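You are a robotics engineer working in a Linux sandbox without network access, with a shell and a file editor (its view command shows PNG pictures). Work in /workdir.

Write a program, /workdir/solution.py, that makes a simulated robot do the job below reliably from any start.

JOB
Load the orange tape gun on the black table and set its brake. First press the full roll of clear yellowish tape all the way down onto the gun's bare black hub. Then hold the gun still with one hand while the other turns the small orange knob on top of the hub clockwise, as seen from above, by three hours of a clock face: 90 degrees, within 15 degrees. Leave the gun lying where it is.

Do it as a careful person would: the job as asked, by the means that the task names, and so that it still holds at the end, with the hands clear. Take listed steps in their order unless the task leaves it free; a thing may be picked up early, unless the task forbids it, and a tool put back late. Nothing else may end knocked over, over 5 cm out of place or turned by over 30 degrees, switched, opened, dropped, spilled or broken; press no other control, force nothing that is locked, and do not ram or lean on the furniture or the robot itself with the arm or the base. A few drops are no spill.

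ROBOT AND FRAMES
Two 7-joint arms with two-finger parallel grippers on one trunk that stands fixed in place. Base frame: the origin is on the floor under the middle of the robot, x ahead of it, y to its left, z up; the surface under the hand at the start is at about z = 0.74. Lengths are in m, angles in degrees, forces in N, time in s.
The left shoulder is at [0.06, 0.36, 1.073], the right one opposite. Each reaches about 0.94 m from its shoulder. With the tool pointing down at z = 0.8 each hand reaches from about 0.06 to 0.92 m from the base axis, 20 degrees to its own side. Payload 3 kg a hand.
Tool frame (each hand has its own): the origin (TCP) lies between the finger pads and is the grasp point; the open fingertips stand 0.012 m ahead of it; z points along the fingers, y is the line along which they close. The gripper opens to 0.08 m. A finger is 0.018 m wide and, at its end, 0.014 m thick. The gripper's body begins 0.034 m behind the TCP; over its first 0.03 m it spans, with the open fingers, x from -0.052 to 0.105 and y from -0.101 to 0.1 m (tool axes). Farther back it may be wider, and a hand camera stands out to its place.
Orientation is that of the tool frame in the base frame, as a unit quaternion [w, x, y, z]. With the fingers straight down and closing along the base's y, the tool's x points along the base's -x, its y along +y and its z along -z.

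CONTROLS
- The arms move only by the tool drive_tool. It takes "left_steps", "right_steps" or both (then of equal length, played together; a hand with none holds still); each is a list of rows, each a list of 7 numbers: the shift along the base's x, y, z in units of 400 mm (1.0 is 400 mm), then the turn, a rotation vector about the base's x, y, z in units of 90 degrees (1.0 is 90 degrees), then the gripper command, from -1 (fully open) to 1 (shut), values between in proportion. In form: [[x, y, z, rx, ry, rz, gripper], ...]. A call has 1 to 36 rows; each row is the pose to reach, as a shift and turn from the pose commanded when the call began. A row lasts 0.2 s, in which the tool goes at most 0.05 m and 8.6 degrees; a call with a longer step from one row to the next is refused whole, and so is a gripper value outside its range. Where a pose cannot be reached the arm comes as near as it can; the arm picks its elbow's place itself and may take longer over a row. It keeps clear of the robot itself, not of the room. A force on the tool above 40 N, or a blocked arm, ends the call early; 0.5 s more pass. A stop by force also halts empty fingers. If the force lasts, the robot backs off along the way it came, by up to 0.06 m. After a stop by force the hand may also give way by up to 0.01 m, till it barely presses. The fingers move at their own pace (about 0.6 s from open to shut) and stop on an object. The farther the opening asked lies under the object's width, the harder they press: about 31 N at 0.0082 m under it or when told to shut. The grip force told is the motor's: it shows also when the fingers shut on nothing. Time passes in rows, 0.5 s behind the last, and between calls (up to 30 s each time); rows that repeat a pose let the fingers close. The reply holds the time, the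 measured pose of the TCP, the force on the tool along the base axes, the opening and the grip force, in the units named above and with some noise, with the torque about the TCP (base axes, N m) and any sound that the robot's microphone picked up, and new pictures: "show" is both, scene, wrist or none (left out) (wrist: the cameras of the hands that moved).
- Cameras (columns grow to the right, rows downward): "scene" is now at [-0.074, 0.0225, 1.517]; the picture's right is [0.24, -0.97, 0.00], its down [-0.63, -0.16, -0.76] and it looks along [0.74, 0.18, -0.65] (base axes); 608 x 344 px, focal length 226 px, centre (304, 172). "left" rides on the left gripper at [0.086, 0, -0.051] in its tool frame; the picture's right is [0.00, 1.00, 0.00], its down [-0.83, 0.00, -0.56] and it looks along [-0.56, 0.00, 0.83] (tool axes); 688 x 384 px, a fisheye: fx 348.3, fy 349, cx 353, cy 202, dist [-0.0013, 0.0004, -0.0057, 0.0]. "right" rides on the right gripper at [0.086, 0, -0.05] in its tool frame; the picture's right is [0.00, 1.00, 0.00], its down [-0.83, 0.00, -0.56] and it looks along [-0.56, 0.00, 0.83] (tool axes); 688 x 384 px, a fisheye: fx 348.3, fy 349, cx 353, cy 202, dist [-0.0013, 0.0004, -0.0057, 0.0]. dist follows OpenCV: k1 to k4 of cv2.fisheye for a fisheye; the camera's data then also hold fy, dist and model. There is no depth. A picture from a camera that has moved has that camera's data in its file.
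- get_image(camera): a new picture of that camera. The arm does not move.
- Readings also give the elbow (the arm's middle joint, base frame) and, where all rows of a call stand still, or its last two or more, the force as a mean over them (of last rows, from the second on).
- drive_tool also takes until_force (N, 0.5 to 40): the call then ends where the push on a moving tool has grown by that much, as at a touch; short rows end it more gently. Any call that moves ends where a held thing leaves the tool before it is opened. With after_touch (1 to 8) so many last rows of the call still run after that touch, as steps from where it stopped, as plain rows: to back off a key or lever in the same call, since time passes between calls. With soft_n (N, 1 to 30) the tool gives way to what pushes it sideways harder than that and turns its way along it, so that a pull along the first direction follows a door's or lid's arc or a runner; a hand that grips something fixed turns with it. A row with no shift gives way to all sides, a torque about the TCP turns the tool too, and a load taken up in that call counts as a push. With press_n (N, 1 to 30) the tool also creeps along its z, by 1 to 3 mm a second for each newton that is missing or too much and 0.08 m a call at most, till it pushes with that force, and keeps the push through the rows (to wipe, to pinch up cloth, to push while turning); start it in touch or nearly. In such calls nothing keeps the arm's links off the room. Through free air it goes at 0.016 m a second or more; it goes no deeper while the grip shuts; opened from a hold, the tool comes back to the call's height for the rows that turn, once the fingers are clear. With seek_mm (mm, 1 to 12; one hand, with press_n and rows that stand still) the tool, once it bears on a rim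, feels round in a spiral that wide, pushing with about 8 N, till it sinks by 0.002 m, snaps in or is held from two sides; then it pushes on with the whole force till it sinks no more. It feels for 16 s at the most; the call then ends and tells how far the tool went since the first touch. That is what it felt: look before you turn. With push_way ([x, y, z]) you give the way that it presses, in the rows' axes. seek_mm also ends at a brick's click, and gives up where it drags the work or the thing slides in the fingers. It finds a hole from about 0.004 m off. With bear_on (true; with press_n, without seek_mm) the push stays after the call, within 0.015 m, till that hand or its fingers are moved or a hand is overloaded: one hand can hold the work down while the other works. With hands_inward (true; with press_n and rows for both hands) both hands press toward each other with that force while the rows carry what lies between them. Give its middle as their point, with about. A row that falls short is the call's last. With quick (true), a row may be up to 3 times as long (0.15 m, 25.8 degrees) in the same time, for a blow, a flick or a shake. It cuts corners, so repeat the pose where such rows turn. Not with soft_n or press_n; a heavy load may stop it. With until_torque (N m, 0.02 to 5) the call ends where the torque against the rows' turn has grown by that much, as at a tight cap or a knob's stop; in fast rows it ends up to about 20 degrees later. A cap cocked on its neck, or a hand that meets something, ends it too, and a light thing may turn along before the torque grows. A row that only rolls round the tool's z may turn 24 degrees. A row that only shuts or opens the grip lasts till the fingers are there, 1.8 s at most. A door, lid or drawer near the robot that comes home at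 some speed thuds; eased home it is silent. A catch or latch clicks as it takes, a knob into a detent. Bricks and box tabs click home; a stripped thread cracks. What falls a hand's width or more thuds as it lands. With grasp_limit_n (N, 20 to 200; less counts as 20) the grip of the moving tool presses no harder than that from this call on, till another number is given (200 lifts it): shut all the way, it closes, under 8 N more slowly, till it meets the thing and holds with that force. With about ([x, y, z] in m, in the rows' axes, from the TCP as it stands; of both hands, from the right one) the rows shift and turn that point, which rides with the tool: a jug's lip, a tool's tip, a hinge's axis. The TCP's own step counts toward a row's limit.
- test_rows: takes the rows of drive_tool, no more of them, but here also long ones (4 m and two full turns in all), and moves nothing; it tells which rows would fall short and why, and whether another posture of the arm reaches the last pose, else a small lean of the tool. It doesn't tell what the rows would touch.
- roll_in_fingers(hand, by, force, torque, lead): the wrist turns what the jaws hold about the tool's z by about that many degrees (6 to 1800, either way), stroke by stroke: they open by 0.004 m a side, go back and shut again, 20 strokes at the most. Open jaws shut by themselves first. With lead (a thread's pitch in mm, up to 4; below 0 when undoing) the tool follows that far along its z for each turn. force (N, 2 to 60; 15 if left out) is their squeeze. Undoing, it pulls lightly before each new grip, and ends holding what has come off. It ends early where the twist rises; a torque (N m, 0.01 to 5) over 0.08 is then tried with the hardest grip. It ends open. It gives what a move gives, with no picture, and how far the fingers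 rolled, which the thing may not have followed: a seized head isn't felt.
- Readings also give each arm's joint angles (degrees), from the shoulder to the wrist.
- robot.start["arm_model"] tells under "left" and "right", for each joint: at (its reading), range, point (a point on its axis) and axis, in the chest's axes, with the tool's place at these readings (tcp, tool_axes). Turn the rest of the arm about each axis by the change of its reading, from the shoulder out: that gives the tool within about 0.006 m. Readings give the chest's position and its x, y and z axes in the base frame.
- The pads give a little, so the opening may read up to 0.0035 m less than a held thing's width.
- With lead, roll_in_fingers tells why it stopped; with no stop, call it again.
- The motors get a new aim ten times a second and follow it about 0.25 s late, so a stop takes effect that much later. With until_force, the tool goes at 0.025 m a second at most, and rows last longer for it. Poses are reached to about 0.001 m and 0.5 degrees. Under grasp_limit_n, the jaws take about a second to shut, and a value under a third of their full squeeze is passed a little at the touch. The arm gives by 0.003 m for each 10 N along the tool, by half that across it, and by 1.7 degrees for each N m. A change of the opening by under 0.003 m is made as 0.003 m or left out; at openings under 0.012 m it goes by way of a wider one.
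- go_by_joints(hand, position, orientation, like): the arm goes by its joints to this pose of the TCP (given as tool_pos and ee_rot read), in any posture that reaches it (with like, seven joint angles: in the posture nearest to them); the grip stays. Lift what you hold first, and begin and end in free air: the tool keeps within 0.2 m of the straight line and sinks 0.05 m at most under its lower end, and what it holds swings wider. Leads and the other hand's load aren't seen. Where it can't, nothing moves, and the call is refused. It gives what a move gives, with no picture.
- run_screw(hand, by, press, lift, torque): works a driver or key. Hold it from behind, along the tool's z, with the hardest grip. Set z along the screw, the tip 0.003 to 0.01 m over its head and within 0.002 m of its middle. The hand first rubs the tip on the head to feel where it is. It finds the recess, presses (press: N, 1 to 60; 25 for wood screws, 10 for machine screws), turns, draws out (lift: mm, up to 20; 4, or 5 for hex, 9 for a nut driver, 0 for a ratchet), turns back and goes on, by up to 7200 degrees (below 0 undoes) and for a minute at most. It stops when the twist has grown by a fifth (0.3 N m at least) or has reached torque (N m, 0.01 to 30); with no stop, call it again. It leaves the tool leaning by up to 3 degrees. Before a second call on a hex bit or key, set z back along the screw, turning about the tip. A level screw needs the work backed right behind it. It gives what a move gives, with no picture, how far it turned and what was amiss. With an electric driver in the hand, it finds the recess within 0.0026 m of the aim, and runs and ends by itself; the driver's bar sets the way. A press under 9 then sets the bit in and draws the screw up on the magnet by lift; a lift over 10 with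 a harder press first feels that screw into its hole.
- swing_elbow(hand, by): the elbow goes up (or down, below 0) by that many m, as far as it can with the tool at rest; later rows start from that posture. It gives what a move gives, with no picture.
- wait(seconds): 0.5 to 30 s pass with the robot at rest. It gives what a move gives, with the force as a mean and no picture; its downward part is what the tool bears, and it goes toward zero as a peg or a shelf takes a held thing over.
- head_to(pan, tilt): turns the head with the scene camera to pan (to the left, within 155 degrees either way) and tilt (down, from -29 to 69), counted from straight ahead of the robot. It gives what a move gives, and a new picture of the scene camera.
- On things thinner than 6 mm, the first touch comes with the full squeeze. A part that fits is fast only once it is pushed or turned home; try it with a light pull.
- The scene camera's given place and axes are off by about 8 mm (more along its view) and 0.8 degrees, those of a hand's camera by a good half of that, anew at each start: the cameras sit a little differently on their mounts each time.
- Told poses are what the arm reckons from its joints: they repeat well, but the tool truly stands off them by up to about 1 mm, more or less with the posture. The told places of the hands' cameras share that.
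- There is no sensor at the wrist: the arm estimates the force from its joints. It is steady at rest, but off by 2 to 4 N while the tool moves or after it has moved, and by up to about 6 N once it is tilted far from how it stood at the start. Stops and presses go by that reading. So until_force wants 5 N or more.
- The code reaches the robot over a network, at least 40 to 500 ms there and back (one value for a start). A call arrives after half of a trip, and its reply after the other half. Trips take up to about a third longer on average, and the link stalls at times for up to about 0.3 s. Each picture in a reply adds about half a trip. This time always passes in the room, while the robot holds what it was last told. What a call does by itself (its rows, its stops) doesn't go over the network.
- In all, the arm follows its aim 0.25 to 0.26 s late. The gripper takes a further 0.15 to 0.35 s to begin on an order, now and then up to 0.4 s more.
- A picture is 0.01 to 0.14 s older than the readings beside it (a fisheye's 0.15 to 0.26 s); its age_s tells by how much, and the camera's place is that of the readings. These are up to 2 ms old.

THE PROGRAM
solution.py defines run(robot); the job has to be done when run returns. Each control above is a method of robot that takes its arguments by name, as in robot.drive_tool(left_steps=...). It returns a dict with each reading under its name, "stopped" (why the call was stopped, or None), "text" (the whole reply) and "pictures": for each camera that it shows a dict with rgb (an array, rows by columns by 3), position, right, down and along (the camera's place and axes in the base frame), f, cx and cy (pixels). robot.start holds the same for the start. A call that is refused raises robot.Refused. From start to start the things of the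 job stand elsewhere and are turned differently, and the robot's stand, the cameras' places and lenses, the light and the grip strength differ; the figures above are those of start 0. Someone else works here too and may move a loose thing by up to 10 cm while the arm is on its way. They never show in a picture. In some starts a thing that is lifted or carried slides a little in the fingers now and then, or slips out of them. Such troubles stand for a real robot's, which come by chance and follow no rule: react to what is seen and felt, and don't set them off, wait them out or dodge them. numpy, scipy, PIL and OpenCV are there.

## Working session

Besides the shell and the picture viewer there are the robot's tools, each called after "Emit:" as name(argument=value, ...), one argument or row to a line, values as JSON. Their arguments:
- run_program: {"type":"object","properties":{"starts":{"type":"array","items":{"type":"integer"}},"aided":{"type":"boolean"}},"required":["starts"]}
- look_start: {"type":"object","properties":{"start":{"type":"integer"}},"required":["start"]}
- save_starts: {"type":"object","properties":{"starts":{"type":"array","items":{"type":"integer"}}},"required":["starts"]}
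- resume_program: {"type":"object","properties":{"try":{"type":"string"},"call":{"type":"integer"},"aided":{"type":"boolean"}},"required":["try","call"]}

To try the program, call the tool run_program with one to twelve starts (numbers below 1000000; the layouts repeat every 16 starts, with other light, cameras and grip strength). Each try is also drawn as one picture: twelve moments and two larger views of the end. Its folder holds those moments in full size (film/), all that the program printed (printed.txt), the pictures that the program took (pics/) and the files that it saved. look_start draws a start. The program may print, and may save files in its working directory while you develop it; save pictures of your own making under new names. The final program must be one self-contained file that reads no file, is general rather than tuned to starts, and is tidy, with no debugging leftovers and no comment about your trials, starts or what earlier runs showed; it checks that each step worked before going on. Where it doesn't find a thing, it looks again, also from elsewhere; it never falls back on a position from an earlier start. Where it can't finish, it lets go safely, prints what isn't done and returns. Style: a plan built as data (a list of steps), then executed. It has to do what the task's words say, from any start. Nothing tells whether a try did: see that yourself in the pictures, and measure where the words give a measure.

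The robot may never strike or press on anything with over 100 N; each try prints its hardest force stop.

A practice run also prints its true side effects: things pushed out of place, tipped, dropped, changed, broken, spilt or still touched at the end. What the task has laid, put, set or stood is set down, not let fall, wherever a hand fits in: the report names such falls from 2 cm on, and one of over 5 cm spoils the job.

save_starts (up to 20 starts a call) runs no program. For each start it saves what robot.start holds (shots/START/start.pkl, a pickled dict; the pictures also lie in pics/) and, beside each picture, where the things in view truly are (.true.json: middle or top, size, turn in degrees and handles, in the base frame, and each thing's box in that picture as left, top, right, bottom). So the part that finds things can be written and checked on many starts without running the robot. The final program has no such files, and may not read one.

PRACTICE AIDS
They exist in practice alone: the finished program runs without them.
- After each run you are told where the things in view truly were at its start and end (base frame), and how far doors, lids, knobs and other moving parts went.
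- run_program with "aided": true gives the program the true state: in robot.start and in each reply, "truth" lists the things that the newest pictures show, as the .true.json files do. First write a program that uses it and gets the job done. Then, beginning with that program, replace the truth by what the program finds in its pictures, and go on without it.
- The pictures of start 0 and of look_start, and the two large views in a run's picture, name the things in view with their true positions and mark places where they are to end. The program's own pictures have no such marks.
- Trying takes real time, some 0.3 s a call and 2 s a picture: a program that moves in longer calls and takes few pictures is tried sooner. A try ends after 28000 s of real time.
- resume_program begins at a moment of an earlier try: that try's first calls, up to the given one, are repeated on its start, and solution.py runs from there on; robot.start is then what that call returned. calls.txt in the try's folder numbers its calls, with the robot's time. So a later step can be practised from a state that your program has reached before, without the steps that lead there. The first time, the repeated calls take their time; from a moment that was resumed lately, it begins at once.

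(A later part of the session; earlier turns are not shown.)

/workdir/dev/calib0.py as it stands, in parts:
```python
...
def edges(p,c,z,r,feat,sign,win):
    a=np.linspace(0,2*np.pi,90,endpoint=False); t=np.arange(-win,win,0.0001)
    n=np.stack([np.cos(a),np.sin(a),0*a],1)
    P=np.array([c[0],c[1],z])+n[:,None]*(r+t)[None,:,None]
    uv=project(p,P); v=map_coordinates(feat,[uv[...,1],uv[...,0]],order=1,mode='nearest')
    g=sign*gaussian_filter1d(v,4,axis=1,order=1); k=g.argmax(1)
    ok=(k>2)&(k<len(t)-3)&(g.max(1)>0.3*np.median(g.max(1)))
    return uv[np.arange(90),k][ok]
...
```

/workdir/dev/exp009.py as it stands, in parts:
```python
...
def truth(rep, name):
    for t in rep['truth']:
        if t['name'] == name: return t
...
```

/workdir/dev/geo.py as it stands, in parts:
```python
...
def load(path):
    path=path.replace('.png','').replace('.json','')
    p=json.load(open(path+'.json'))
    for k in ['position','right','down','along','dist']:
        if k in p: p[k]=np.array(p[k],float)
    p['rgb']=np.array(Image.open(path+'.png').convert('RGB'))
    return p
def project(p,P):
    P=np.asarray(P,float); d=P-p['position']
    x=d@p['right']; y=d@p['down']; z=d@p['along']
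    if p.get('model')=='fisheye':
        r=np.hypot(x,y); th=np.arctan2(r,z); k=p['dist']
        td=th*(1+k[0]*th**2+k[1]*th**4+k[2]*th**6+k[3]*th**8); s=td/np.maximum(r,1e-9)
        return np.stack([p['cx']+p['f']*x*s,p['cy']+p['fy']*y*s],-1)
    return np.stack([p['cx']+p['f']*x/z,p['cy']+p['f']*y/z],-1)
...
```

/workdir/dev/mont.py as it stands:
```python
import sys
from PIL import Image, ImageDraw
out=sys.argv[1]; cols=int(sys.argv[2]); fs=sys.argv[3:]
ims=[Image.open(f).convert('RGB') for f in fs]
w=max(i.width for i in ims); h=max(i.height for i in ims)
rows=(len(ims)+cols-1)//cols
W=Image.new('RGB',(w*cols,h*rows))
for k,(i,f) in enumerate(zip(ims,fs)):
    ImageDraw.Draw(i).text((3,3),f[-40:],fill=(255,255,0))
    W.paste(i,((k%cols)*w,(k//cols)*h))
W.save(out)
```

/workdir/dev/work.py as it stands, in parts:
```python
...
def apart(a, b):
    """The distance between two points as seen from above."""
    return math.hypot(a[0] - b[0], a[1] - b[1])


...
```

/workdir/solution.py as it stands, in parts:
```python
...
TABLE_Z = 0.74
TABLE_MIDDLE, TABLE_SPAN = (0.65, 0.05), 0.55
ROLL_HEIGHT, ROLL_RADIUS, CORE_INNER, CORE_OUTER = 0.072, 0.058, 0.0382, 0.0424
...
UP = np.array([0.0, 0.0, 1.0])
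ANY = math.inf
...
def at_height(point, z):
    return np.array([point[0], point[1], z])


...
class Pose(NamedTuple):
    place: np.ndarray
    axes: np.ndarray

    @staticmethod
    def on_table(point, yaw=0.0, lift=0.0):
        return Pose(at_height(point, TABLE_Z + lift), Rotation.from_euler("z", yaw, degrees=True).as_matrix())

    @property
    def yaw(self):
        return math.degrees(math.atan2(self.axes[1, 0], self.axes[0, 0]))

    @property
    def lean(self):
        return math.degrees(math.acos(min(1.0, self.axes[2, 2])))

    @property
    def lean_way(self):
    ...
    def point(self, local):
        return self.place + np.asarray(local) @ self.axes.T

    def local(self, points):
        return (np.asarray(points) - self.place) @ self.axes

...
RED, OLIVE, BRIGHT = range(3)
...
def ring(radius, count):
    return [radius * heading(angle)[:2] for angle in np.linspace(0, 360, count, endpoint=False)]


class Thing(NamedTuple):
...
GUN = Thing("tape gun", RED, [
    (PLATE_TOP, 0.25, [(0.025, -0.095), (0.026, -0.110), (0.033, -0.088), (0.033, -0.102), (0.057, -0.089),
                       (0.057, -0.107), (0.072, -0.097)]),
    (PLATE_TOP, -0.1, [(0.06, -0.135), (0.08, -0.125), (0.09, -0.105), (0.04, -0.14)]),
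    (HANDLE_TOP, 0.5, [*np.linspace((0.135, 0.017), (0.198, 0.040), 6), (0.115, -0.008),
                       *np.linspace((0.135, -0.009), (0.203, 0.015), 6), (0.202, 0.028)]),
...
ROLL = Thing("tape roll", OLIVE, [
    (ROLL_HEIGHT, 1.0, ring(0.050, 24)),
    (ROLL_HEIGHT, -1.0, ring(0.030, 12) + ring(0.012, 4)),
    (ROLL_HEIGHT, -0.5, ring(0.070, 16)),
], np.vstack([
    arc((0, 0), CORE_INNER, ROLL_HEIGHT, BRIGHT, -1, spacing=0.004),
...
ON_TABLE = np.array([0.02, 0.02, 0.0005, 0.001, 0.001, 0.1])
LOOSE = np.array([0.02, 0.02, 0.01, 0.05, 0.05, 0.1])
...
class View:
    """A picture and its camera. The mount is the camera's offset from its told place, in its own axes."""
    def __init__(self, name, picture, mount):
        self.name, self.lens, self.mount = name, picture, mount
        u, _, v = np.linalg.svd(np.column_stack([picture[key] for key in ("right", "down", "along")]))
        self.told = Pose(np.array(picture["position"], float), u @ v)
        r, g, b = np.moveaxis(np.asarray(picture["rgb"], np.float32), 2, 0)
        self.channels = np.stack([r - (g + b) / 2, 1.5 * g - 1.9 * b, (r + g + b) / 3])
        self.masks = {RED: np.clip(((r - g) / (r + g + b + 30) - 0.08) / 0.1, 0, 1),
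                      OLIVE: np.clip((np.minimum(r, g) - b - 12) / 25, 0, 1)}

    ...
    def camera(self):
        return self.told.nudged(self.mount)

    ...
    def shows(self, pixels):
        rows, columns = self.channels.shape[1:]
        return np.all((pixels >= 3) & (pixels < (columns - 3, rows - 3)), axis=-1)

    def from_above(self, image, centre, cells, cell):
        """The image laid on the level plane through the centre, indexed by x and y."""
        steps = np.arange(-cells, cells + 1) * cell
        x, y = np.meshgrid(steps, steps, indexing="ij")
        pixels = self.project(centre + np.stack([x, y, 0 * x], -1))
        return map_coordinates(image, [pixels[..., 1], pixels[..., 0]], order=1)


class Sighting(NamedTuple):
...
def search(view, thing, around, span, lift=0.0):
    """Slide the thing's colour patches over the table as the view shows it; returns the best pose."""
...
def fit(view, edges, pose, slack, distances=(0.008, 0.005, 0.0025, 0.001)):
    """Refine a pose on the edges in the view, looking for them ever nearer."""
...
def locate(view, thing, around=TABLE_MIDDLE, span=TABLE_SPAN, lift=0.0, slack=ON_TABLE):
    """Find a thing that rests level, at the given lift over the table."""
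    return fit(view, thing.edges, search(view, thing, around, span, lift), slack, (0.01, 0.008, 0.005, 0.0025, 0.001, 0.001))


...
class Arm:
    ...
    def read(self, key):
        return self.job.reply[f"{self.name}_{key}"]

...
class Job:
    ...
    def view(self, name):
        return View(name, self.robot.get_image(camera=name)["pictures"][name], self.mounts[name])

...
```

View /workdir/dev/m16.png

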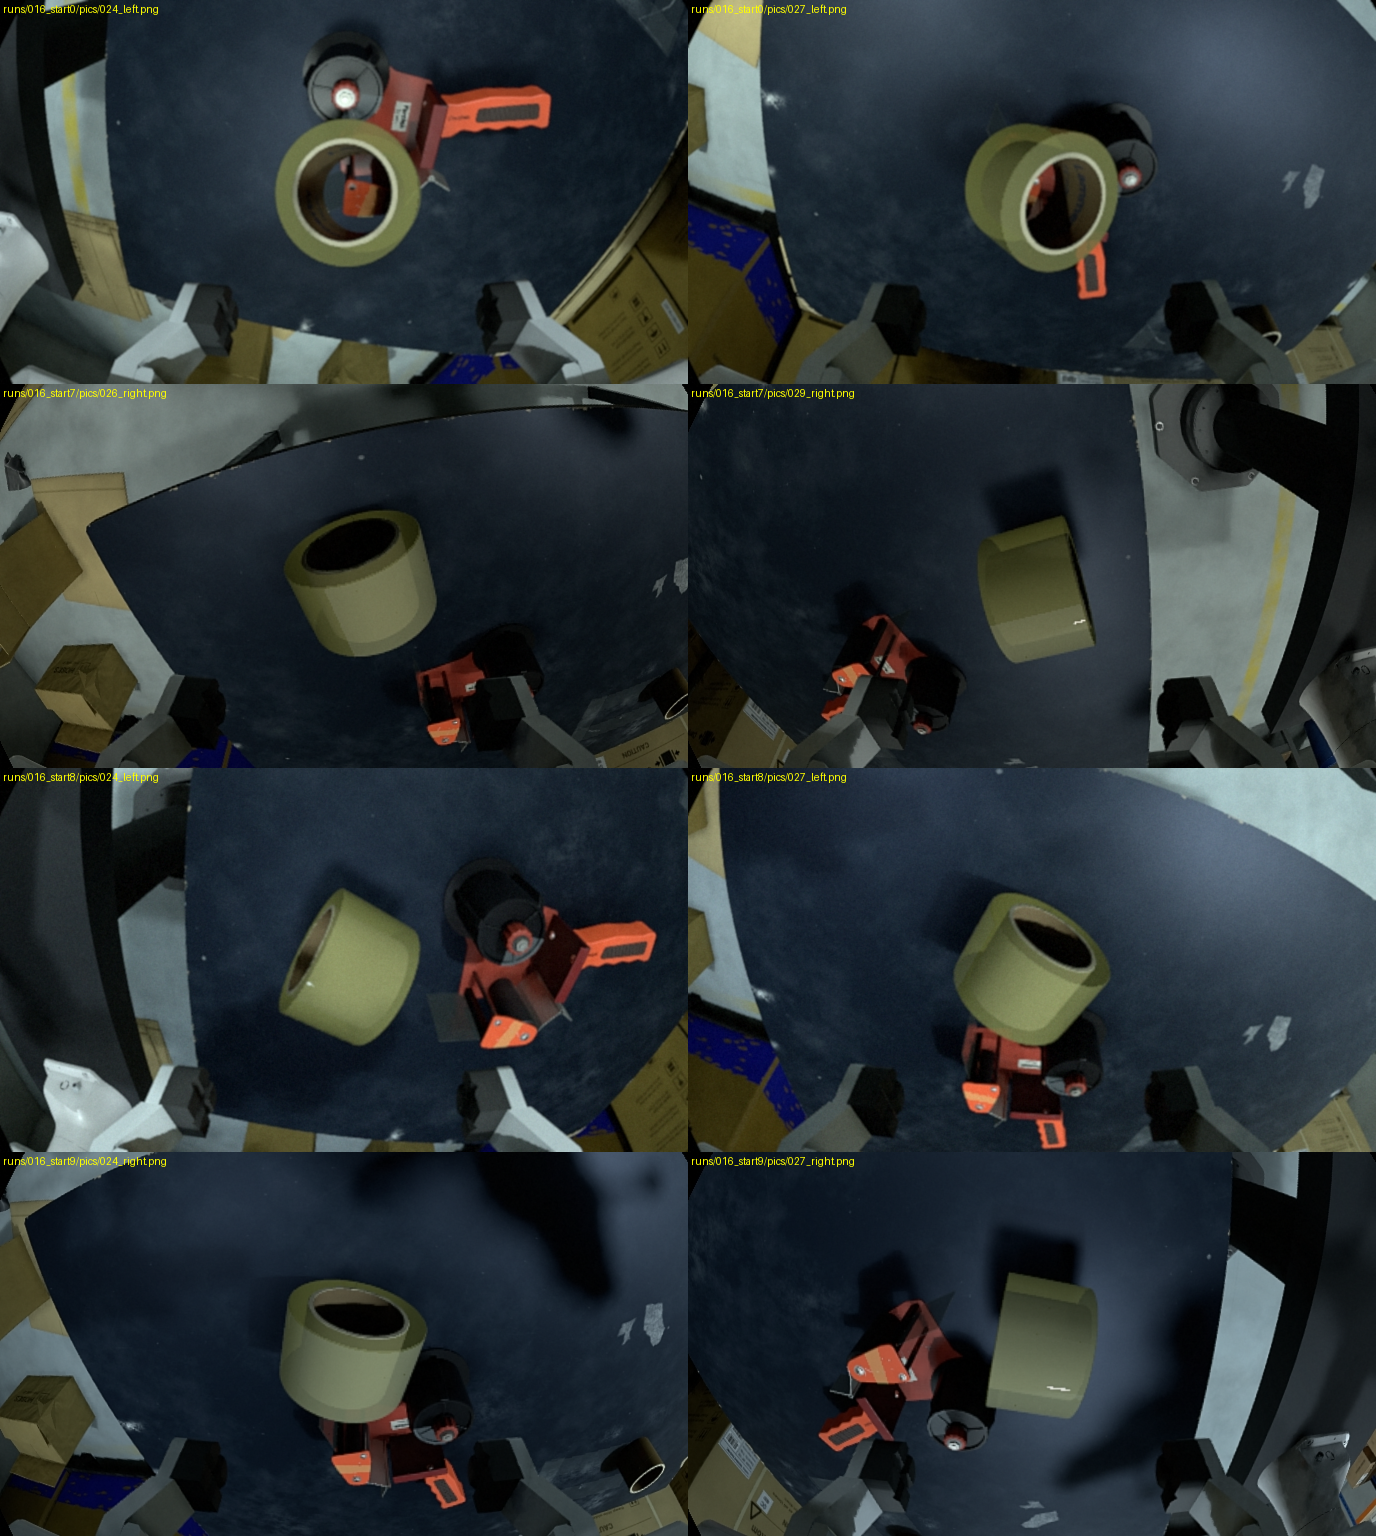

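```bash
cd /workdir && cat > dev/t_any.py <<'EOF'
import sys, glob, json, time, re
sys.path.insert(0, '/workdir'); sys.path.insert(0, '/workdir/dev')
from solution import *
from geo import load
np.set_printoptions(suppress=True, precision=3)
def V(f): return View(f.split('_')[-1][:-4], load(f), np.zeros(6))
for s in (5, 6):
    f = sorted(glob.glob(f'runs/016_start{s}/pics/*right.png'))[1]
    for sl in (ON_TABLE, LOOSE):
        r = locate(V(f), GUN, slack=sl); print(f, r.pose.place, round(r.share, 2))

LUMP = Thing("tape roll", OLIVE, [(0, 1.0, ring(0.045, 16) + ring(0.025, 8)), (0, -1.0, ring(0.095, 24))], ROLL.edges, range(1))
FREE = np.array([0.03, 0.03, 0.03, 0.3, 0.3, 0.01])
def locate_any(view, around=TABLE_MIDDLE, span=TABLE_SPAN):
    out = []
    for height, lean, count in ((0.04, 0, 1), (0.08, 0, 1), (0.12, 0, 1), (0.06, 25, 6), (0.1, 25, 6), (0.06, 55, 8), (0.1, 55, 8), (0.058, 90, 12)):
        middle = search(view, LUMP, around, span, height).place
        for way in np.linspace(0, 360, count, endpoint=False):
            axes = Rotation.from_euler("ZY", [way, lean], degrees=True).as_matrix()
            pose = Pose(middle - axes[:, 2] * ROLL_HEIGHT / 2, axes)
            if pose.local(view.camera.place)[2] > ROLL_HEIGHT:
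                out.append(fit(view, ROLL.edges, pose, FREE, (0.02, 0.015, 0.01, 0.007, 0.005, 0.0025, 0.001)))
    return sorted(out, key=lambda s: -s.share)
for s in (0, 1, 2, 3, 4, 7, 8, 9):
    t = [x for x in json.load(open(f'runs/016_start{s}/truth.json')) if x['name'] == 'clear tape roll'][0]
    print('start', s, t['centre'], t['tilt'])
    fs = sorted(glob.glob(f'runs/016_start{s}/pics/*.png'))[-5:]
    for i, f in enumerate(fs):
        t0 = time.time()
        v = V(f)
        o = locate_any(v) if i < 3 else locate_any(v, t['centre'], 0.1)
        b = o[0]; mid = b.pose.point(ROLL_HEIGHT / 2 * UP)
        agree = sum(np.linalg.norm(x.pose.place - b.pose.place) < 0.004 for x in o)
        print('  ', f[-13:], (mid - t['centre']) * 1000, 'lean %.1f way %.0f share %.2f' % (b.pose.lean, b.pose.lean_way, b.share), 'agree', agree, '/', len(o), '%.1fs' % (time.time() - t0))
EOF
python3 dev/t_any.py
```

```text
runs/016_start5/pics/004_right.png [0.599 0.112 0.739] 0.45
runs/016_start5/pics/004_right.png [0.596 0.125 0.753] 0.45
runs/016_start6/pics/004_right.png [0.545 0.125 0.742] 0.6
runs/016_start6/pics/004_right.png [0.546 0.122 0.749] 0.99
start 0 [0.67, 0.035, 0.845] 36
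   /020_left.png [-245.702 -203.189   22.766] lean 25.8 way 97 share 0.29 agree 1 / 31 2.9s
   021_right.png [ 145.981 -518.699   19.836] lean 30.7 way 5 share 0.39 agree 1 / 31 3.8s
   022_scene.png [-383.509 -510.465    7.753] lean 44.7 way 135 share 0.62 agree 1 / 33 2.5s
   /024_left.png [ 0.957  2.495 -7.403] lean 35.8 way 129 share 0.96 agree 2 / 33 4.2s
   /027_left.png [-2.178 -0.91  -7.768] lean 36.2 way 129 share 0.96 agree 3 / 33 3.7s
start 1 [0.407, -0.075, 0.776] 180
   /022_left.png [ -12.093 -147.141   96.889] lean 19.7 way -80 share 0.43 agree 1 / 27 2.7s
   023_right.png [-1.487 -7.152 -5.953] lean 0.5 way 80 share 1.00 agree 11 / 30 3.1s
   024_scene.png [ 333.655 -309.898   94.688] lean 50.4 way 153 share 0.60 agree 1 / 33 2.8s
   026_right.png [-7.479  1.797 -1.037] lean 0.2 way 66 share 1.00 agree 8 / 31 3.9s
   029_right.png [-0.878 -7.316 -1.301] lean 0.6 way 103 share 1.00 agree 8 / 32 4.2s
start 2 [0.731, -0.127, 0.776] 180
   /020_left.png [-333.443 -160.806   13.033] lean 25.7 way -65 share 0.54 agree 1 / 30 2.9s
   021_right.png [ 0.051 -0.735  5.895] lean 0.7 way -160 share 1.00 agree 7 / 31 2.5s
   022_scene.png [-454.115 -357.558   51.178] lean 42.4 way 135 share 0.64 agree 2 / 33 2.6s
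   024_right.png [-0.705 -1.951  3.691] lean 0.4 way 165 share 0.98 agree 6 / 32 2.8s
   027_right.png [ 1.69  -1.192  4.39 ] lean 0.1 way 78 share 1.00 agree 9 / 32 3.2s
start 3 [0.558, 0.143, 0.776] 0
   /020_left.png [-145.04  -218.867  100.742] lean 26.7 way -89 share 0.33 agree 1 / 31 2.5s
   021_right.png [-1.45  -7.453 -0.056] lean 1.3 way -129 share 0.94 agree 8 / 31 3.0s
   022_scene.png [-292.594 -558.923   45.963] lean 110.7 way 71 share 0.54 agree 1 / 33 3.0s
   /024_left.png [-3.31   4.052  2.575] lean 0.3 way -92 share 1.00 agree 7 / 32 3.7s
   /027_left.png [-3.908 -2.654  3.109] lean 0.2 way 8 share 0.99 agree 6 / 32 5.2s
start 4 [0.552, 0.112, 0.776] 0
   /020_left.png [ 212.719 -456.042   56.844] lean 49.2 way 113 share 0.42 agree 1 / 27 3.0s
   021_right.png [ 311.617 -547.871   58.159] lean 29.3 way 3 share 0.45 agree 2 / 31 3.3s
   022_scene.png [-315.498 -528.496  134.233] lean 42.9 way 136 share 0.63 agree 1 / 33 2.6s
   /024_left.png [-0.383  2.488 -1.246] lean 0.2 way -173 share 1.00 agree 10 / 32 4.0s
   /027_left.png [-1.439 -0.526 -0.957] lean 0.2 way -130 share 0.98 agree 6 / 32 4.0s
start 7 [0.562, -0.043, 0.798] 90
   /022_left.png [-169.76    10.202   33.43 ] lean 80.0 way -0 share 0.51 agree 1 / 28 2.6s
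   023_right.png [  4.19    1.924 -13.305] lean 88.9 way -175 share 0.84 agree 2 / 31 3.7s
   024_scene.png [ 194.652 -312.901  102.615] lean 57.0 way 152 share 0.67 agree 1 / 33 2.5s
   026_right.png [-2.393  9.198 -4.577] lean 89.3 way -175 share 0.88 agree 1 / 33 3.7s
   029_right.png [ 1.819  9.915 -6.893] lean 89.4 way -175 share 0.77 agree 4 / 33 4.3s
start 8 [0.472, 0.098, 0.798] 90
   /020_left.png [-8.627 -7.143 -6.113] lean 88.9 way 160 share 0.89 agree 2 / 31 3.7s
   021_right.png [ 366.921 -536.736   40.53 ] lean 34.8 way 1 share 0.40 agree 1 / 32 3.3s
   022_scene.png [-28.055   4.184  49.032] lean 48.3 way -171 share 0.74 agree 1 / 33 2.7s
   /024_left.png [-7.45  -2.599 -4.791] lean 89.0 way 161 share 0.89 agree 4 / 33 4.3s
   /027_left.png [14.829 -7.678 -6.138] lean 49.2 way -168 share 0.53 agree 1 / 32 4.1s
start 9 [0.501, -0.016, 0.798] 90
   /020_left.png [614.697 615.058  -3.18 ] lean 58.1 way 176 share 0.56 agree 1 / 29 2.3s
   021_right.png [ 311.434 -507.463   59.682] lean 31.5 way 6 share 0.45 agree 2 / 31 2.6s
   022_scene.png [ 389.471 -430.498  -12.137] lean 56.7 way 160 share 0.59 agree 1 / 32 2.7s
   024_right.png [-3.299 -3.055 -7.392] lean 89.0 way 161 share 0.85 agree 4 / 33 4.3s
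   027_right.png [ 3.784 -5.167 -6.994] lean 88.6 way -20 share 0.62 agree 2 / 33 4.0s
```

```bash
cd /workdir && python3 dev/mont.py dev/m17.png 2 runs/016_start5/pics/004_right.png runs/016_start9/pics/{020_left,021_right,022_scene}.png runs/016_start0/pics/{020_left,022_scene}.png
```

```text
(no output)
```

View /workdir/dev/m17.png

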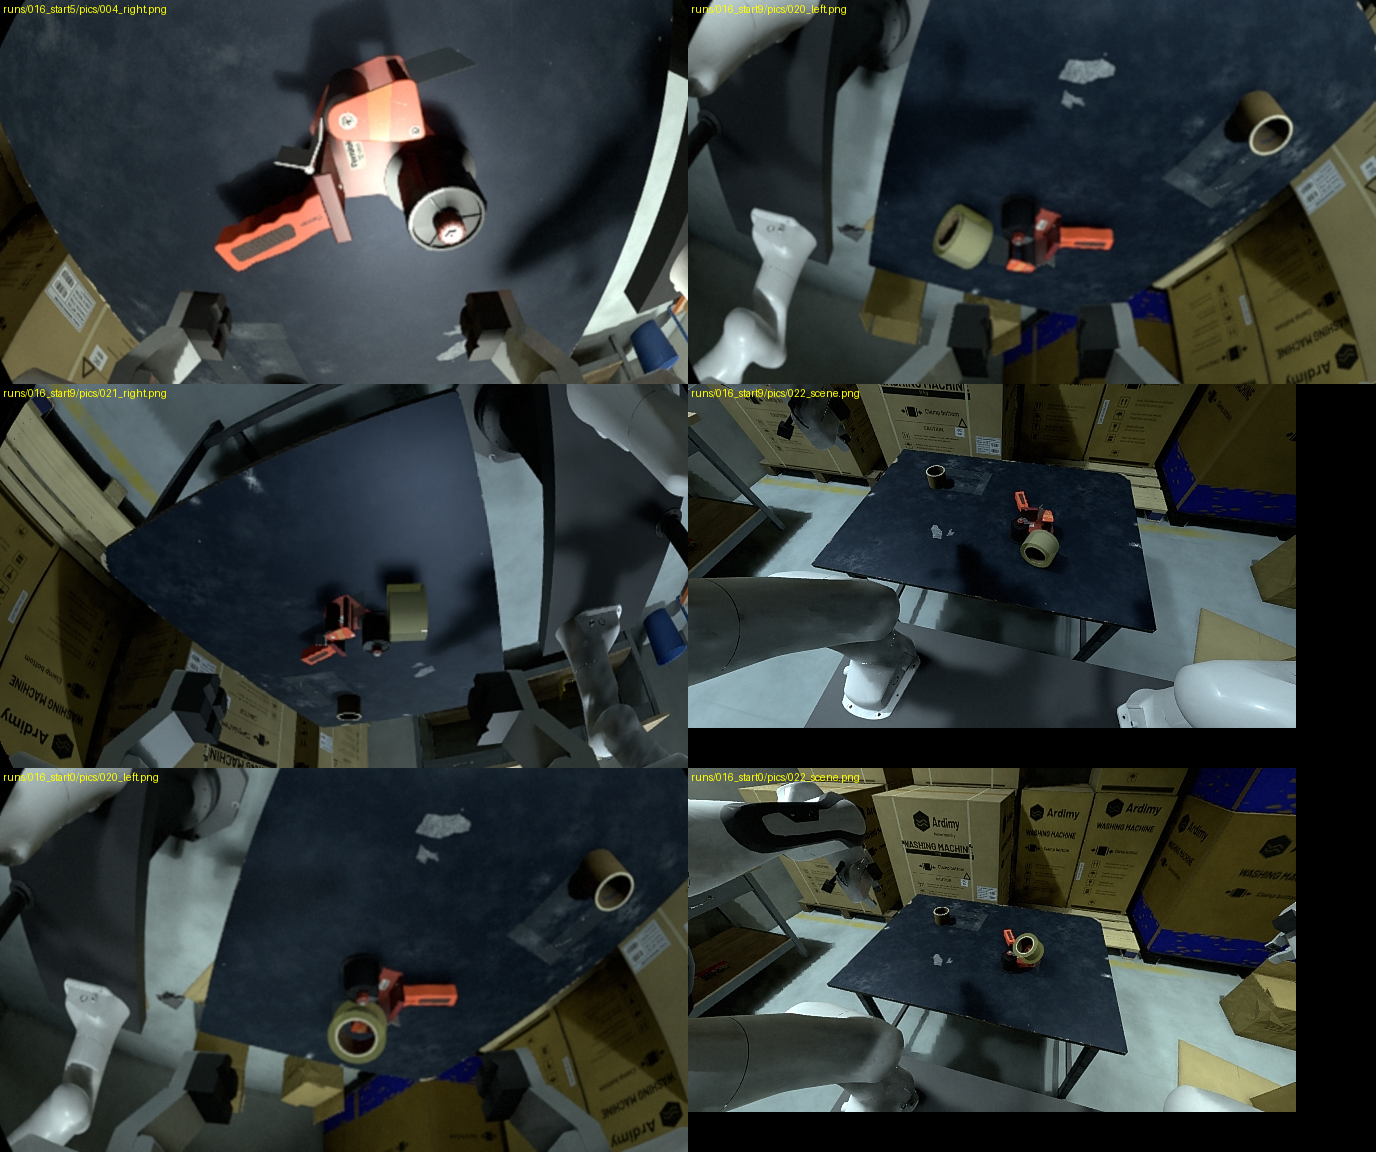

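```bash
cd /workdir && cat > dev/t_any.py <<'EOF'
import sys, glob, json, time, re
sys.path.insert(0, '/workdir'); sys.path.insert(0, '/workdir/dev')
from solution import *
import solution as S
from geo import load
np.set_printoptions(suppress=True, precision=3)
def V(f):
    v = View(f.split('_')[-1][:-4], load(f), np.zeros(6))
    v.channels = np.concatenate([v.channels, 40 * v.masks[OLIVE][None]])
    return v
def search(views, thing, around, span, lift=0.0):
    cell = max(0.002, span / 110)
    cells = round(span / cell)
    border = round(max(np.linalg.norm(points, axis=1).max() for _, _, points in thing.patches) / cell) + 1
    size = 2 * cells + 1
    layers = {z: np.mean([view.from_above(view.masks[thing.colour], at_height(around, TABLE_Z + lift + z), cells + border, cell) for view in views], axis=0)
              for z in {patch[0] for patch in thing.patches}}
    best, pose = -ANY, None
    for yaw in thing.yaws:
        turn = Pose.on_table(around, yaw).axes[:2, :2]
        score = np.zeros((size, size), np.float32)
        for z, weight, points in thing.patches:
            for i, j in np.round(np.asarray(points) @ turn.T / cell).astype(int) + border:
                score += weight / len(points) * layers[z][i:i + size, j:j + size]
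        score = cv2.GaussianBlur(score, (3, 3), 0)
        peak = np.unravel_index(score.argmax(), score.shape)
        if score[peak] > best:
            best, pose = score[peak], Pose.on_table(np.asarray(around[:2]) + (np.array(peak) - cells) * cell, yaw, lift)
    return Sighting(pose, best)
LUMP = Thing("tape roll", OLIVE, [(0, 1.0, ring(0.05, 24) + ring(0.035, 16)), (0, -1.5, ring(0.08, 24) + ring(0.11, 24))], ROLL.edges, range(1))
OUT = ROLL.edges[ROLL.edges[:, 6] == OLIVE].copy(); OUT[:, 6] = 3
FREE = np.array([0.03, 0.03, 0.03, 0.3, 0.3, 0.01])
def locate_any(view, around, span, mode):
    out = []
    for height, lean, count in ((0.04, 0, 1), (0.08, 0, 1), (0.12, 0, 1), (0.08, 30, 6), (0.08, 60, 8), (0.058, 90, 12)):
        middle = search([view], LUMP, around, span, height).pose.place
        for way in np.linspace(0, 360, count, endpoint=False):
            axes = Rotation.from_euler("ZY", [way, lean], degrees=True).as_matrix()
            pose = Pose(middle - axes[:, 2] * ROLL_HEIGHT / 2, axes)
            if pose.local(view.camera.place)[2] > ROLL_HEIGHT:
                if mode:
                    pose = fit(view, OUT, pose, FREE, (0.025, 0.02, 0.015, 0.01, 0.007)).pose
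                    out.append(fit(view, ROLL.edges, pose, LOOSE, (0.005, 0.0025, 0.001)))
                else:
                    out.append(fit(view, ROLL.edges, pose, FREE, (0.025, 0.02, 0.015, 0.01, 0.007, 0.005, 0.0025, 0.001)))
    return sorted(out, key=lambda s: -s.share)
for s in (0, 1, 2, 3, 4, 7, 8, 9):
    t = [x for x in json.load(open(f'runs/016_start{s}/truth.json')) if x['name'] == 'clear tape roll'][0]
    fs = sorted(glob.glob(f'runs/016_start{s}/pics/*.png'))[-5:]
    r = search([V(f) for f in fs[:3]], LUMP, TABLE_MIDDLE, TABLE_SPAN, 0.06)
    print('start', s, t['centre'], t['tilt'], 'lump', (r.pose.place - t['centre']) * 1000, round(r.share, 2))
    for f in fs[3:]:
      for mode in (0, 1):
        t0 = time.time()
        v = V(f)
        o = locate_any(v, t['centre'], 0.1, mode)
        b = o[0]; mid = b.pose.point(ROLL_HEIGHT / 2 * UP)
        agree = sum(np.linalg.norm(x.pose.place - b.pose.place) < 0.004 for x in o)
        print('  ', mode, f[-13:], (mid - t['centre']) * 1000, 'lean %.1f way %.0f share %.2f' % (b.pose.lean, b.pose.lean_way, b.share), 'agree', agree, '/', len(o), '%.1fs' % (time.time() - t0))
for s in range(16):
    t = [x for x in json.load(open(f'shots/{s}/pics/000_scene.true.json'))['things'] if x['name'] == 'clear tape roll'][0]
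    r = search([V(f) for f in glob.glob(f'shots/{s}/pics/000_*.png')], LUMP, TABLE_MIDDLE, TABLE_SPAN, 0.06)
    print(s, (r.pose.place - t['centre'])[:2] * 1000, round(r.share, 2), end='; ')
EOF
python3 dev/t_any.py
```

```text
start 0 [0.67, 0.035, 0.845] 36 lump [ 10.  -5. -45.] 0.25
   0 /024_left.png [-2.058 -3.367 -4.039] lean 45.2 way 112 share 0.86 agree 3 / 21 2.9s
   1 /024_left.png [ 1.005  2.202 -7.201] lean 36.4 way 128 share 0.94 agree 2 / 21 2.4s
   0 /027_left.png [-2.138 -0.892 -7.778] lean 36.2 way 129 share 0.95 agree 5 / 20 2.0s
   1 /027_left.png [-2.127 -0.903 -7.832] lean 36.2 way 129 share 0.95 agree 4 / 20 3.0s
start 1 [0.407, -0.075, 0.776] 180 lump [ 3. -5. 24.] 0.36
   0 026_right.png [-7.458  1.784 -1.07 ] lean 0.2 way 68 share 1.00 agree 8 / 19 2.4s
   1 026_right.png [-7.426  1.798 -1.122] lean 0.3 way 63 share 0.99 agree 7 / 19 3.0s
   0 029_right.png [-0.879 -7.334 -1.273] lean 0.6 way 104 share 1.00 agree 6 / 19 2.6s
   1 029_right.png [-0.896 -7.365 -1.233] lean 0.6 way 102 share 1.00 agree 8 / 19 2.7s
start 2 [0.731, -0.127, 0.776] 180 lump [ 4. 12. 24.] 0.26
   0 024_right.png [-0.701 -1.959  3.688] lean 0.4 way 164 share 0.98 agree 8 / 20 2.9s
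   1 024_right.png [-0.841 -1.886  3.844] lean 0.3 way 179 share 0.97 agree 7 / 20 3.1s
   0 027_right.png [ 1.693 -1.187  4.383] lean 0.1 way 79 share 1.00 agree 6 / 20 3.2s
   1 027_right.png [ 1.667 -1.146  4.386] lean 0.1 way 49 share 1.00 agree 9 / 20 3.2s
start 3 [0.558, 0.143, 0.776] 0 lump [-3. -3. 24.] 0.39
   0 /024_left.png [-3.313  4.05   2.57 ] lean 0.3 way -91 share 1.00 agree 6 / 20 2.7s
   1 /024_left.png [-3.321  4.099  2.564] lean 0.3 way -83 share 0.99 agree 8 / 20 3.3s
   0 /027_left.png [-3.908 -2.656  3.113] lean 0.2 way 8 share 0.99 agree 7 / 20 3.0s
   1 /027_left.png [-3.961 -2.652  3.128] lean 0.2 way 5 share 1.00 agree 8 / 20 2.7s
start 4 [0.552, 0.112, 0.776] 0 lump [ 3. 13. 24.] 0.14
   0 /024_left.png [-0.388  2.497 -1.253] lean 0.2 way -169 share 1.00 agree 7 / 21 3.5s
   1 /024_left.png [-0.394  2.485 -1.261] lean 0.2 way -175 share 1.00 agree 6 / 21 3.1s
   0 /027_left.png [-1.5   -0.552 -0.827] lean 0.1 way -145 share 0.99 agree 5 / 21 3.8s
   1 /027_left.png [-1.54  -0.564 -0.751] lean 0.1 way -158 share 0.97 agree 7 / 21 3.9s
start 7 [0.562, -0.043, 0.798] 90 lump [ 13. -17.   2.] 0.36
   0 026_right.png [-2.329  9.173 -4.671] lean 89.3 way -175 share 0.88 agree 1 / 19 3.4s
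   1 026_right.png [-1.833  8.899 -5.86 ] lean 89.2 way -175 share 0.85 agree 1 / 19 3.4s
   0 029_right.png [ 1.791  9.738 -6.773] lean 89.4 way -175 share 0.77 agree 3 / 21 3.9s
   1 029_right.png [ 1.805  9.744 -6.689] lean 89.5 way -175 share 0.78 agree 3 / 21 3.5s
start 8 [0.472, 0.098, 0.798] 90 lump [-7. 17.  2.] 0.42
   0 /024_left.png [-7.51  -2.736 -4.864] lean 89.0 way 161 share 0.89 agree 2 / 20 3.1s
   1 /024_left.png [-7.466 -2.604 -4.858] lean 88.9 way 161 share 0.88 agree 1 / 20 3.1s
   0 /027_left.png [14.897 -7.636 -6.221] lean 49.3 way -168 share 0.53 agree 2 / 19 3.6s
   1 /027_left.png [ 11.02   -9.603 -17.975] lean 19.5 way 176 share 0.53 agree 3 / 19 3.3s
start 9 [0.501, -0.016, 0.798] 90 lump [-6. -9.  2.] 0.16
   0 024_right.png [-3.314 -3.06  -7.386] lean 89.0 way 161 share 0.85 agree 4 / 20 3.3s
   1 024_right.png [-4.294 -2.981 -5.508] lean 89.0 way 161 share 0.85 agree 9 / 20 2.4s
   0 027_right.png [ 3.739 -5.452 -6.78 ] lean 88.7 way -20 share 0.63 agree 3 / 20 3.0s
   1 027_right.png [  3.538 -71.833 155.398] lean 22.5 way -133 share 0.31 agree 1 / 20 3.1s
0 [-247.   -5.] 0.18; 1 [3. 2.] 0.44; 2 [2. 4.] 0.42; 3 [-10.   1.] 0.27; 4 [ 3. -2.] 0.19; 5 [-6.  0.] 0.51; 6 [-2. -1.] 0.39; 7 [-9. -9.] 0.35; 8 [3. 2.] 0.42; 9 [ 729. -289.] 0.19; 10 [0. 0.] 0.42; 11 [0. 3.] 0.33; 12 [2. 1.] 0.36; 13 [ 1. -4.] 0.35; 14 [-38.  25.] 0.25; 15 [1. 3.] 0.34; 
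```

```bash
cd /workdir && cat > dev/t_col.py <<'EOF'
import sys, glob, json
sys.path.insert(0, '/workdir'); sys.path.insert(0, '/workdir/dev')
from solution import *
from geo import load
np.set_printoptions(suppress=True, precision=2, linewidth=200)
for s in range(0, 16, 1):
    line = ''
    for cam in ('scene', 'left', 'right'):
        f = f'shots/{s}/pics/000_{cam}.png'
        t = [x for x in json.load(open(f'shots/{s}/pics/000_scene.true.json'))['things'] if x['name'] == 'clear tape roll'][0]
        v = View(cam, load(f), np.zeros(6))
        rgb = cv2.GaussianBlur(v.lens['rgb'], (3, 3), 0).astype(float)
        c = v.project(np.array(t['centre'])); 
        if not v.shows(c): line += ' ' * 50; continue
        rad = 0.07 * v.lens['f'] / np.linalg.norm(v.camera.place - t['centre'])
        yy, xx = np.mgrid[:rgb.shape[0], :rgb.shape[1]]
        near = np.hypot(xx - c[0], yy - c[1]) < rad
        m = v.masks[OLIVE] > 0.5
        def st(sel):
            p = rgb[sel]
            if len(p) < 10: return 'none'
            h = (p[:, 0] - p[:, 1]) / (p[:, 1] - p[:, 2] + 1e-6)
            return str(np.percentile(h, [10, 50, 90]))
        line += f'{st(m & near):22s}{st(m & ~near):22s} | '
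    print(s, line)
EOF
python3 dev/t_col.py
cat > dev/t_dbg.py <<'EOF'
exec(open('dev/t_any.py').read().split('for s in (0, 1')[0])
v0 = V('runs/016_start8/pics/024_left.png'); v = V('runs/016_start8/pics/027_left.png')
p = locate_any(v0, (0.472, 0.098), 0.1, 0)[0].pose
print(p.point(0.036*UP), search([v], LUMP, (0.472, 0.098), 0.1, 0.058))
r = fit(v, ROLL.edges, p, LOOSE); print(r.pose.point(0.036*UP), r.pose.lean, r.share)
EOF
python3 dev/t_dbg.py
```

```text
0 [-0.23 -0.19 -0.14]   [-0.03  0.06  0.18]    | [-0.22 -0.17 -0.07]   [0.   0.12 0.24]       | [-0.31 -0.27 -0.2 ]   [-0.08  0.02  0.13]    | 
1 [-0.03  0.    0.04]   [0.19 0.26 0.34]       | [-0.07 -0.04  0.  ]   [0.13 0.28 0.37]       | [-0.12 -0.1  -0.07]   [0.08 0.19 0.28]       | 
2 [-0.22 -0.18 -0.15]   [0.   0.08 0.19]       | [-0.19 -0.15 -0.11]   [0.03 0.11 0.25]       | [-0.14 -0.1  -0.06]   [0.06 0.16 0.25]       | 
3 [-0.19 -0.16 -0.12]   [-0.03  0.11  0.22]    | [-0.15 -0.12 -0.09]   [0.04 0.19 0.27]       |                                                   
4 [-0.33 -0.27 -0.24]   [-0.17 -0.03  0.1 ]    | [-0.31 -0.28 -0.26]   [-0.07  0.1   0.2 ]    |                                                   
5 [-0.12 -0.06  0.  ]   [0.11 0.18 0.27]       | [-0.04  0.    0.1 ]   [0.19 0.27 0.35]       | [-0.04 -0.02  0.09]   [0.18 0.25 0.32]       | 
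6 [0.   0.03 0.11]      [0.21 0.26 0.31]       | [-0.11 -0.07  0.03]   [0.08 0.19 0.31]       |                                                   
7 [-0.17 -0.12 -0.1 ]   [0.06 0.12 0.22]       | [-0.17 -0.15 -0.11]   [0.04 0.19 0.29]       | [-0.08 -0.05  0.  ]   [0.14 0.21 0.28]       | 
8 [0.   0.04 0.11]      [0.24 0.3  0.37]       | [-0.26 -0.22 -0.18]   [0.   0.09 0.24]       | [-0.15 -0.12 -0.1 ]   [0.06 0.15 0.25]       | 
9 [-0.28 -0.26 -0.24]   [-0.1   0.03  0.15]    |                                                                                                     
10 [-0.11 -0.07 -0.04]   [0.1  0.15 0.22]       | [-0.08 -0.05  0.  ]   [0.13 0.2  0.32]       | [-0.11 -0.08 -0.05]   [0.09 0.17 0.26]       | 
11 [-0.12 -0.08 -0.05]   [0.09 0.17 0.24]       | [-0.29 -0.25 -0.2 ]   [-0.07  0.09  0.23]    | [-0.17 -0.14 -0.11]   [0.07 0.13 0.23]       | 
12 [-0.14 -0.09 -0.05]   [0.1  0.16 0.24]       | [-0.22 -0.19 -0.15]   [-0.03  0.1   0.26]    | [-0.1  -0.05  0.  ]   [0.13 0.22 0.3 ]       | 
13 [-0.11 -0.08 -0.05]   [0.1  0.16 0.26]       | [-0.07 -0.04 -0.03]   [0.1  0.16 1.84]       | [-0.13 -0.1  -0.06]   [0.09 0.16 0.24]       | 
14 [-0.07 -0.03  0.  ]   [0.15 0.23 0.31]       | [-0.06  0.    0.06]   [0.17 0.26 0.38]       | [-0.1  -0.07 -0.03]   [0.14 0.22 0.3 ]       | 
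15 [-0.1  -0.07 -0.04]   [0.16 0.21 0.28]       | [-0.19 -0.16 -0.14]   [0.03 0.12 0.27]       | [-0.17 -0.14 -0.11]   [0.08 0.17 0.25]       | 
[0.464 0.095 0.793] Sighting(pose=Pose(place=array([0.512, 0.09 , 0.798]), axes=array([[1., 0., 0.],
       [0., 1., 0.],
       [0., 0., 1.]])), share=np.float32(0.756125))
[0.473 0.091 0.795] 89.86533453875148 0.8903508771929824
```

```bash
cd /workdir && python3 - <<'EOF'
s = open('solution.py').read()
old = s[s.index('        self.masks = {RED:'):s.index('    @property\n    def camera(self):')]
new = '''        red = np.clip(((r - g) / (r + g + b + 30) - 0.08) / 0.1, 0, 1)
        self.masks = {RED: red, OLIVE: np.clip((np.minimum(r, g) - b - 8) / 18, 0, 1) * (1 - red)}

'''
s = s.replace(old, new)
open('solution.py', 'w').write(s)
t = open('dev/t_any.py').read().replace('for mode in (0, 1):', 'for mode in (0,):')
open('dev/t_any.py', 'w').write(t)
EOF
python3 dev/t_any.py; echo; cat dev/t_start.py
```

```text
start 0 [0.67, 0.035, 0.845] 36 lump [  5.   5. -45.] 0.35
   0 /024_left.png [-2.058 -3.367 -4.039] lean 45.2 way 112 share 0.86 agree 3 / 21 3.4s
   0 /027_left.png [-2.206 -0.941 -7.699] lean 36.2 way 129 share 0.95 agree 6 / 20 3.5s
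start 1 [0.407, -0.075, 0.776] 180 lump [ -2. -10.  24.] 0.45
   0 026_right.png [-7.445  1.773 -1.134] lean 0.3 way 61 share 1.00 agree 7 / 19 3.4s
   0 029_right.png [-0.877 -7.33  -1.278] lean 0.6 way 104 share 1.00 agree 6 / 19 3.6s
start 2 [0.731, -0.127, 0.776] 180 lump [ 4. 12. 24.] 0.43
   0 024_right.png [-0.701 -1.955  3.686] lean 0.4 way 164 share 0.98 agree 7 / 20 3.8s
   0 027_right.png [ 1.668 -1.132  4.382] lean 0.1 way 42 share 1.00 agree 7 / 20 4.0s
start 3 [0.558, 0.143, 0.776] 0 lump [-3.  2. 24.] 0.55
   0 /024_left.png [-3.313  4.05   2.57 ] lean 0.3 way -91 share 1.00 agree 6 / 20 3.7s
   0 /027_left.png [-3.954 -2.647  3.089] lean 0.3 way 1 share 0.99 agree 7 / 20 3.9s
start 4 [0.552, 0.112, 0.776] 0 lump [ 3. 13. 24.] 0.31
   0 /024_left.png [-0.388  2.497 -1.253] lean 0.2 way -169 share 1.00 agree 7 / 21 4.1s
   0 /027_left.png [-1.5   -0.552 -0.827] lean 0.1 way -145 share 0.99 agree 5 / 21 4.0s
start 7 [0.562, -0.043, 0.798] 90 lump [ 13. -22.   2.] 0.52
   0 026_right.png [-1.854  8.91  -5.781] lean 89.2 way -175 share 0.84 agree 2 / 19 3.8s
   0 029_right.png [ 1.81   9.668 -6.821] lean 89.4 way -175 share 0.77 agree 3 / 20 3.5s
start 8 [0.472, 0.098, 0.798] 90 lump [-7. 17.  2.] 0.52
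   0 /024_left.png [-7.51  -2.752 -4.881] lean 89.0 way 161 share 0.90 agree 3 / 19 3.2s
   0 /027_left.png [13.74  -8.042 -5.048] lean 49.6 way -168 share 0.52 agree 2 / 19 3.1s
start 9 [0.501, -0.016, 0.798] 90 lump [-6. -9.  2.] 0.31
   0 024_right.png [-3.08  -3.12  -8.072] lean 88.9 way 161 share 0.83 agree 2 / 20 3.0s
   0 027_right.png [ 3.715 -5.508 -6.787] lean 88.7 way -20 share 0.66 agree 4 / 19 2.6s
0 [ 3. 10.] 0.29; 1 [3. 2.] 0.51; 2 [-3.  4.] 0.56; 3 [-5.  1.] 0.36; 4 [3. 3.] 0.33; 5 [-6.  5.] 0.59; 6 [-2. -1.] 0.46; 7 [-9. -9.] 0.53; 8 [3. 2.] 0.52; 9 [14. -9.] 0.27; 10 [0. 5.] 0.53; 11 [0. 3.] 0.49; 12 [ 2. -4.] 0.5; 13 [-4. -4.] 0.45; 14 [-8.  5.] 0.37; 15 [1. 8.] 0.47; 
import sys,json,time,glob,os; sys.path.insert(0,'dev')
from see import *
from geo import load
for s in sorted(int(x) for x in os.listdir('shots')):
    T={}
    for c in ['left','right','scene']:
        for t in json.load(open(f'shots/{s}/pics/000_{c}.true.json'))['things']: T[t['name']]=t
    hub=np.array(T['orange gun brake knob']['centre'][:2]); roll=np.array(T['clear tape roll']['centre'][:2]); out=f'{s:3d} '
    for thing,tr,sl in [(GUN,hub,LYING),(ROLL,roll,STANDING)]:
        for c in ['left','right','scene']:
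            v=View(c,load(f'shots/{s}/pics/000_{c}')); t0=time.time()
            sc,p=search(v,thing,(0.65,0.0),0.5,0.005); dt=time.time()-t0
            q,m,sh=fit([v],thing.edges,p,sl,True,reaches=(4,2.5,2))
            out+=f'{c[0]} {sc:4.2f} {np.linalg.norm(p.place[:2]-tr)*1000:3.0f} '+(f'{p.yaw:3.0f} ' if thing is GUN else '')+f'q{sh[0]:.2f}| '
    print(out)
```

```bash
cd /workdir && cat > dev/t_dbg.py <<'EOF'
exec(open('dev/t_any.py').read().split('for s in (0, 1')[0])
alts = {'a': LUMP.patches,
 'b': [(0, 1.0, ring(0.06, 24) + ring(0.045, 24) + ring(0.03, 12)), (0, -1.5, ring(0.09, 24) + ring(0.11, 24))],
 'c': [(0, 1.0, ring(0.065, 32) + ring(0.055, 32) + ring(0.045, 24)), (0, -1.5, ring(0.085, 32) + ring(0.10, 32) + ring(0.12, 32))],
 'd': [(0, 1.0, ring(0.06, 32) + ring(0.05, 32)), (0, -1.5, ring(0.08, 32) + ring(0.10, 32))]}
for k, p in alts.items():
    L = LUMP._replace(patches=p); close = []; far = []
    for s in (0, 1, 2, 3, 4, 7, 8, 9):
        t = [x for x in json.load(open(f'runs/016_start{s}/truth.json')) if x['name'] == 'clear tape roll'][0]
        fs = sorted(glob.glob(f'runs/016_start{s}/pics/*.png'))[-5:]
        r = search([V(f) for f in fs[:3]], L, TABLE_MIDDLE, TABLE_SPAN, 0.06); far.append((round(apart(r.pose.place, t['centre']) * 1000), round(float(r.share), 2)))
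        for f in fs[3:]:
            close.append(round(apart(search([V(f)], L, t['centre'], 0.1, t['centre'][2] - TABLE_Z).pose.place, t['centre']) * 1000))
    for s in range(16):
        t = [x for x in json.load(open(f'shots/{s}/pics/000_scene.true.json'))['things'] if x['name'] == 'clear tape roll'][0]
        r = search([V(f) for f in glob.glob(f'shots/{s}/pics/000_*.png')], L, TABLE_MIDDLE, TABLE_SPAN, 0.06); far.append((round(apart(r.pose.place, t['centre']) * 1000), round(float(r.share), 2)))
    print(k, close, far)
EOF
python3 dev/t_dbg.py
```

```text
a [10, 9, 18, 22, 33, 9, 25, 26, 13, 13, 32, 19, 14, 40, 33, 15] [(7, 0.35), (10, 0.45), (13, 0.43), (4, 0.55), (13, 0.31), (26, 0.52), (18, 0.52), (11, 0.31), (10, 0.29), (4, 0.51), (5, 0.56), (5, 0.36), (4, 0.33), (8, 0.59), (2, 0.46), (13, 0.53), (4, 0.52), (17, 0.27), (5, 0.53), (3, 0.49), (4, 0.5), (6, 0.45), (9, 0.37), (8, 0.47)]
b [4, 2, 8, 8, 18, 17, 13, 10, 16, 17, 20, 18, 16, 12, 8, 18] [(14, 0.32), (5, 0.51), (7, 0.41), (3, 0.53), (9, 0.28), (23, 0.49), (12, 0.52), (12, 0.32), (17, 0.3), (7, 0.54), (9, 0.55), (8, 0.4), (11, 0.31), (8, 0.56), (15, 0.45), (17, 0.52), (7, 0.55), (4, 0.24), (11, 0.52), (3, 0.51), (3, 0.49), (6, 0.44), (23, 0.4), (9, 0.48)]
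c [7, 6, 16, 14, 28, 26, 21, 23, 22, 25, 9, 15, 13, 15, 6, 24] [(21, 0.24), (6, 0.5), (8, 0.42), (3, 0.52), (8, 0.3), (25, 0.41), (12, 0.45), (7, 0.28), (15, 0.28), (7, 0.57), (4, 0.57), (5, 0.4), (4, 0.36), (8, 0.54), (8, 0.48), (13, 0.55), (7, 0.57), (7, 0.25), (7, 0.52), (3, 0.54), (3, 0.52), (6, 0.45), (14, 0.37), (8, 0.53)]
d [4, 7, 18, 20, 29, 31, 23, 23, 25, 25, 10, 15, 12, 10, 8, 18] [(14, 0.21), (6, 0.45), (15, 0.43), (3, 0.51), (9, 0.33), (32, 0.34), (12, 0.39), (14, 0.25), (10, 0.3), (7, 0.55), (4, 0.6), (1, 0.37), (4, 0.4), (6, 0.55), (7, 0.46), (13, 0.56), (7, 0.54), (7, 0.25), (5, 0.52), (3, 0.54), (5, 0.53), (4, 0.45), (9, 0.35), (3, 0.6)]
```

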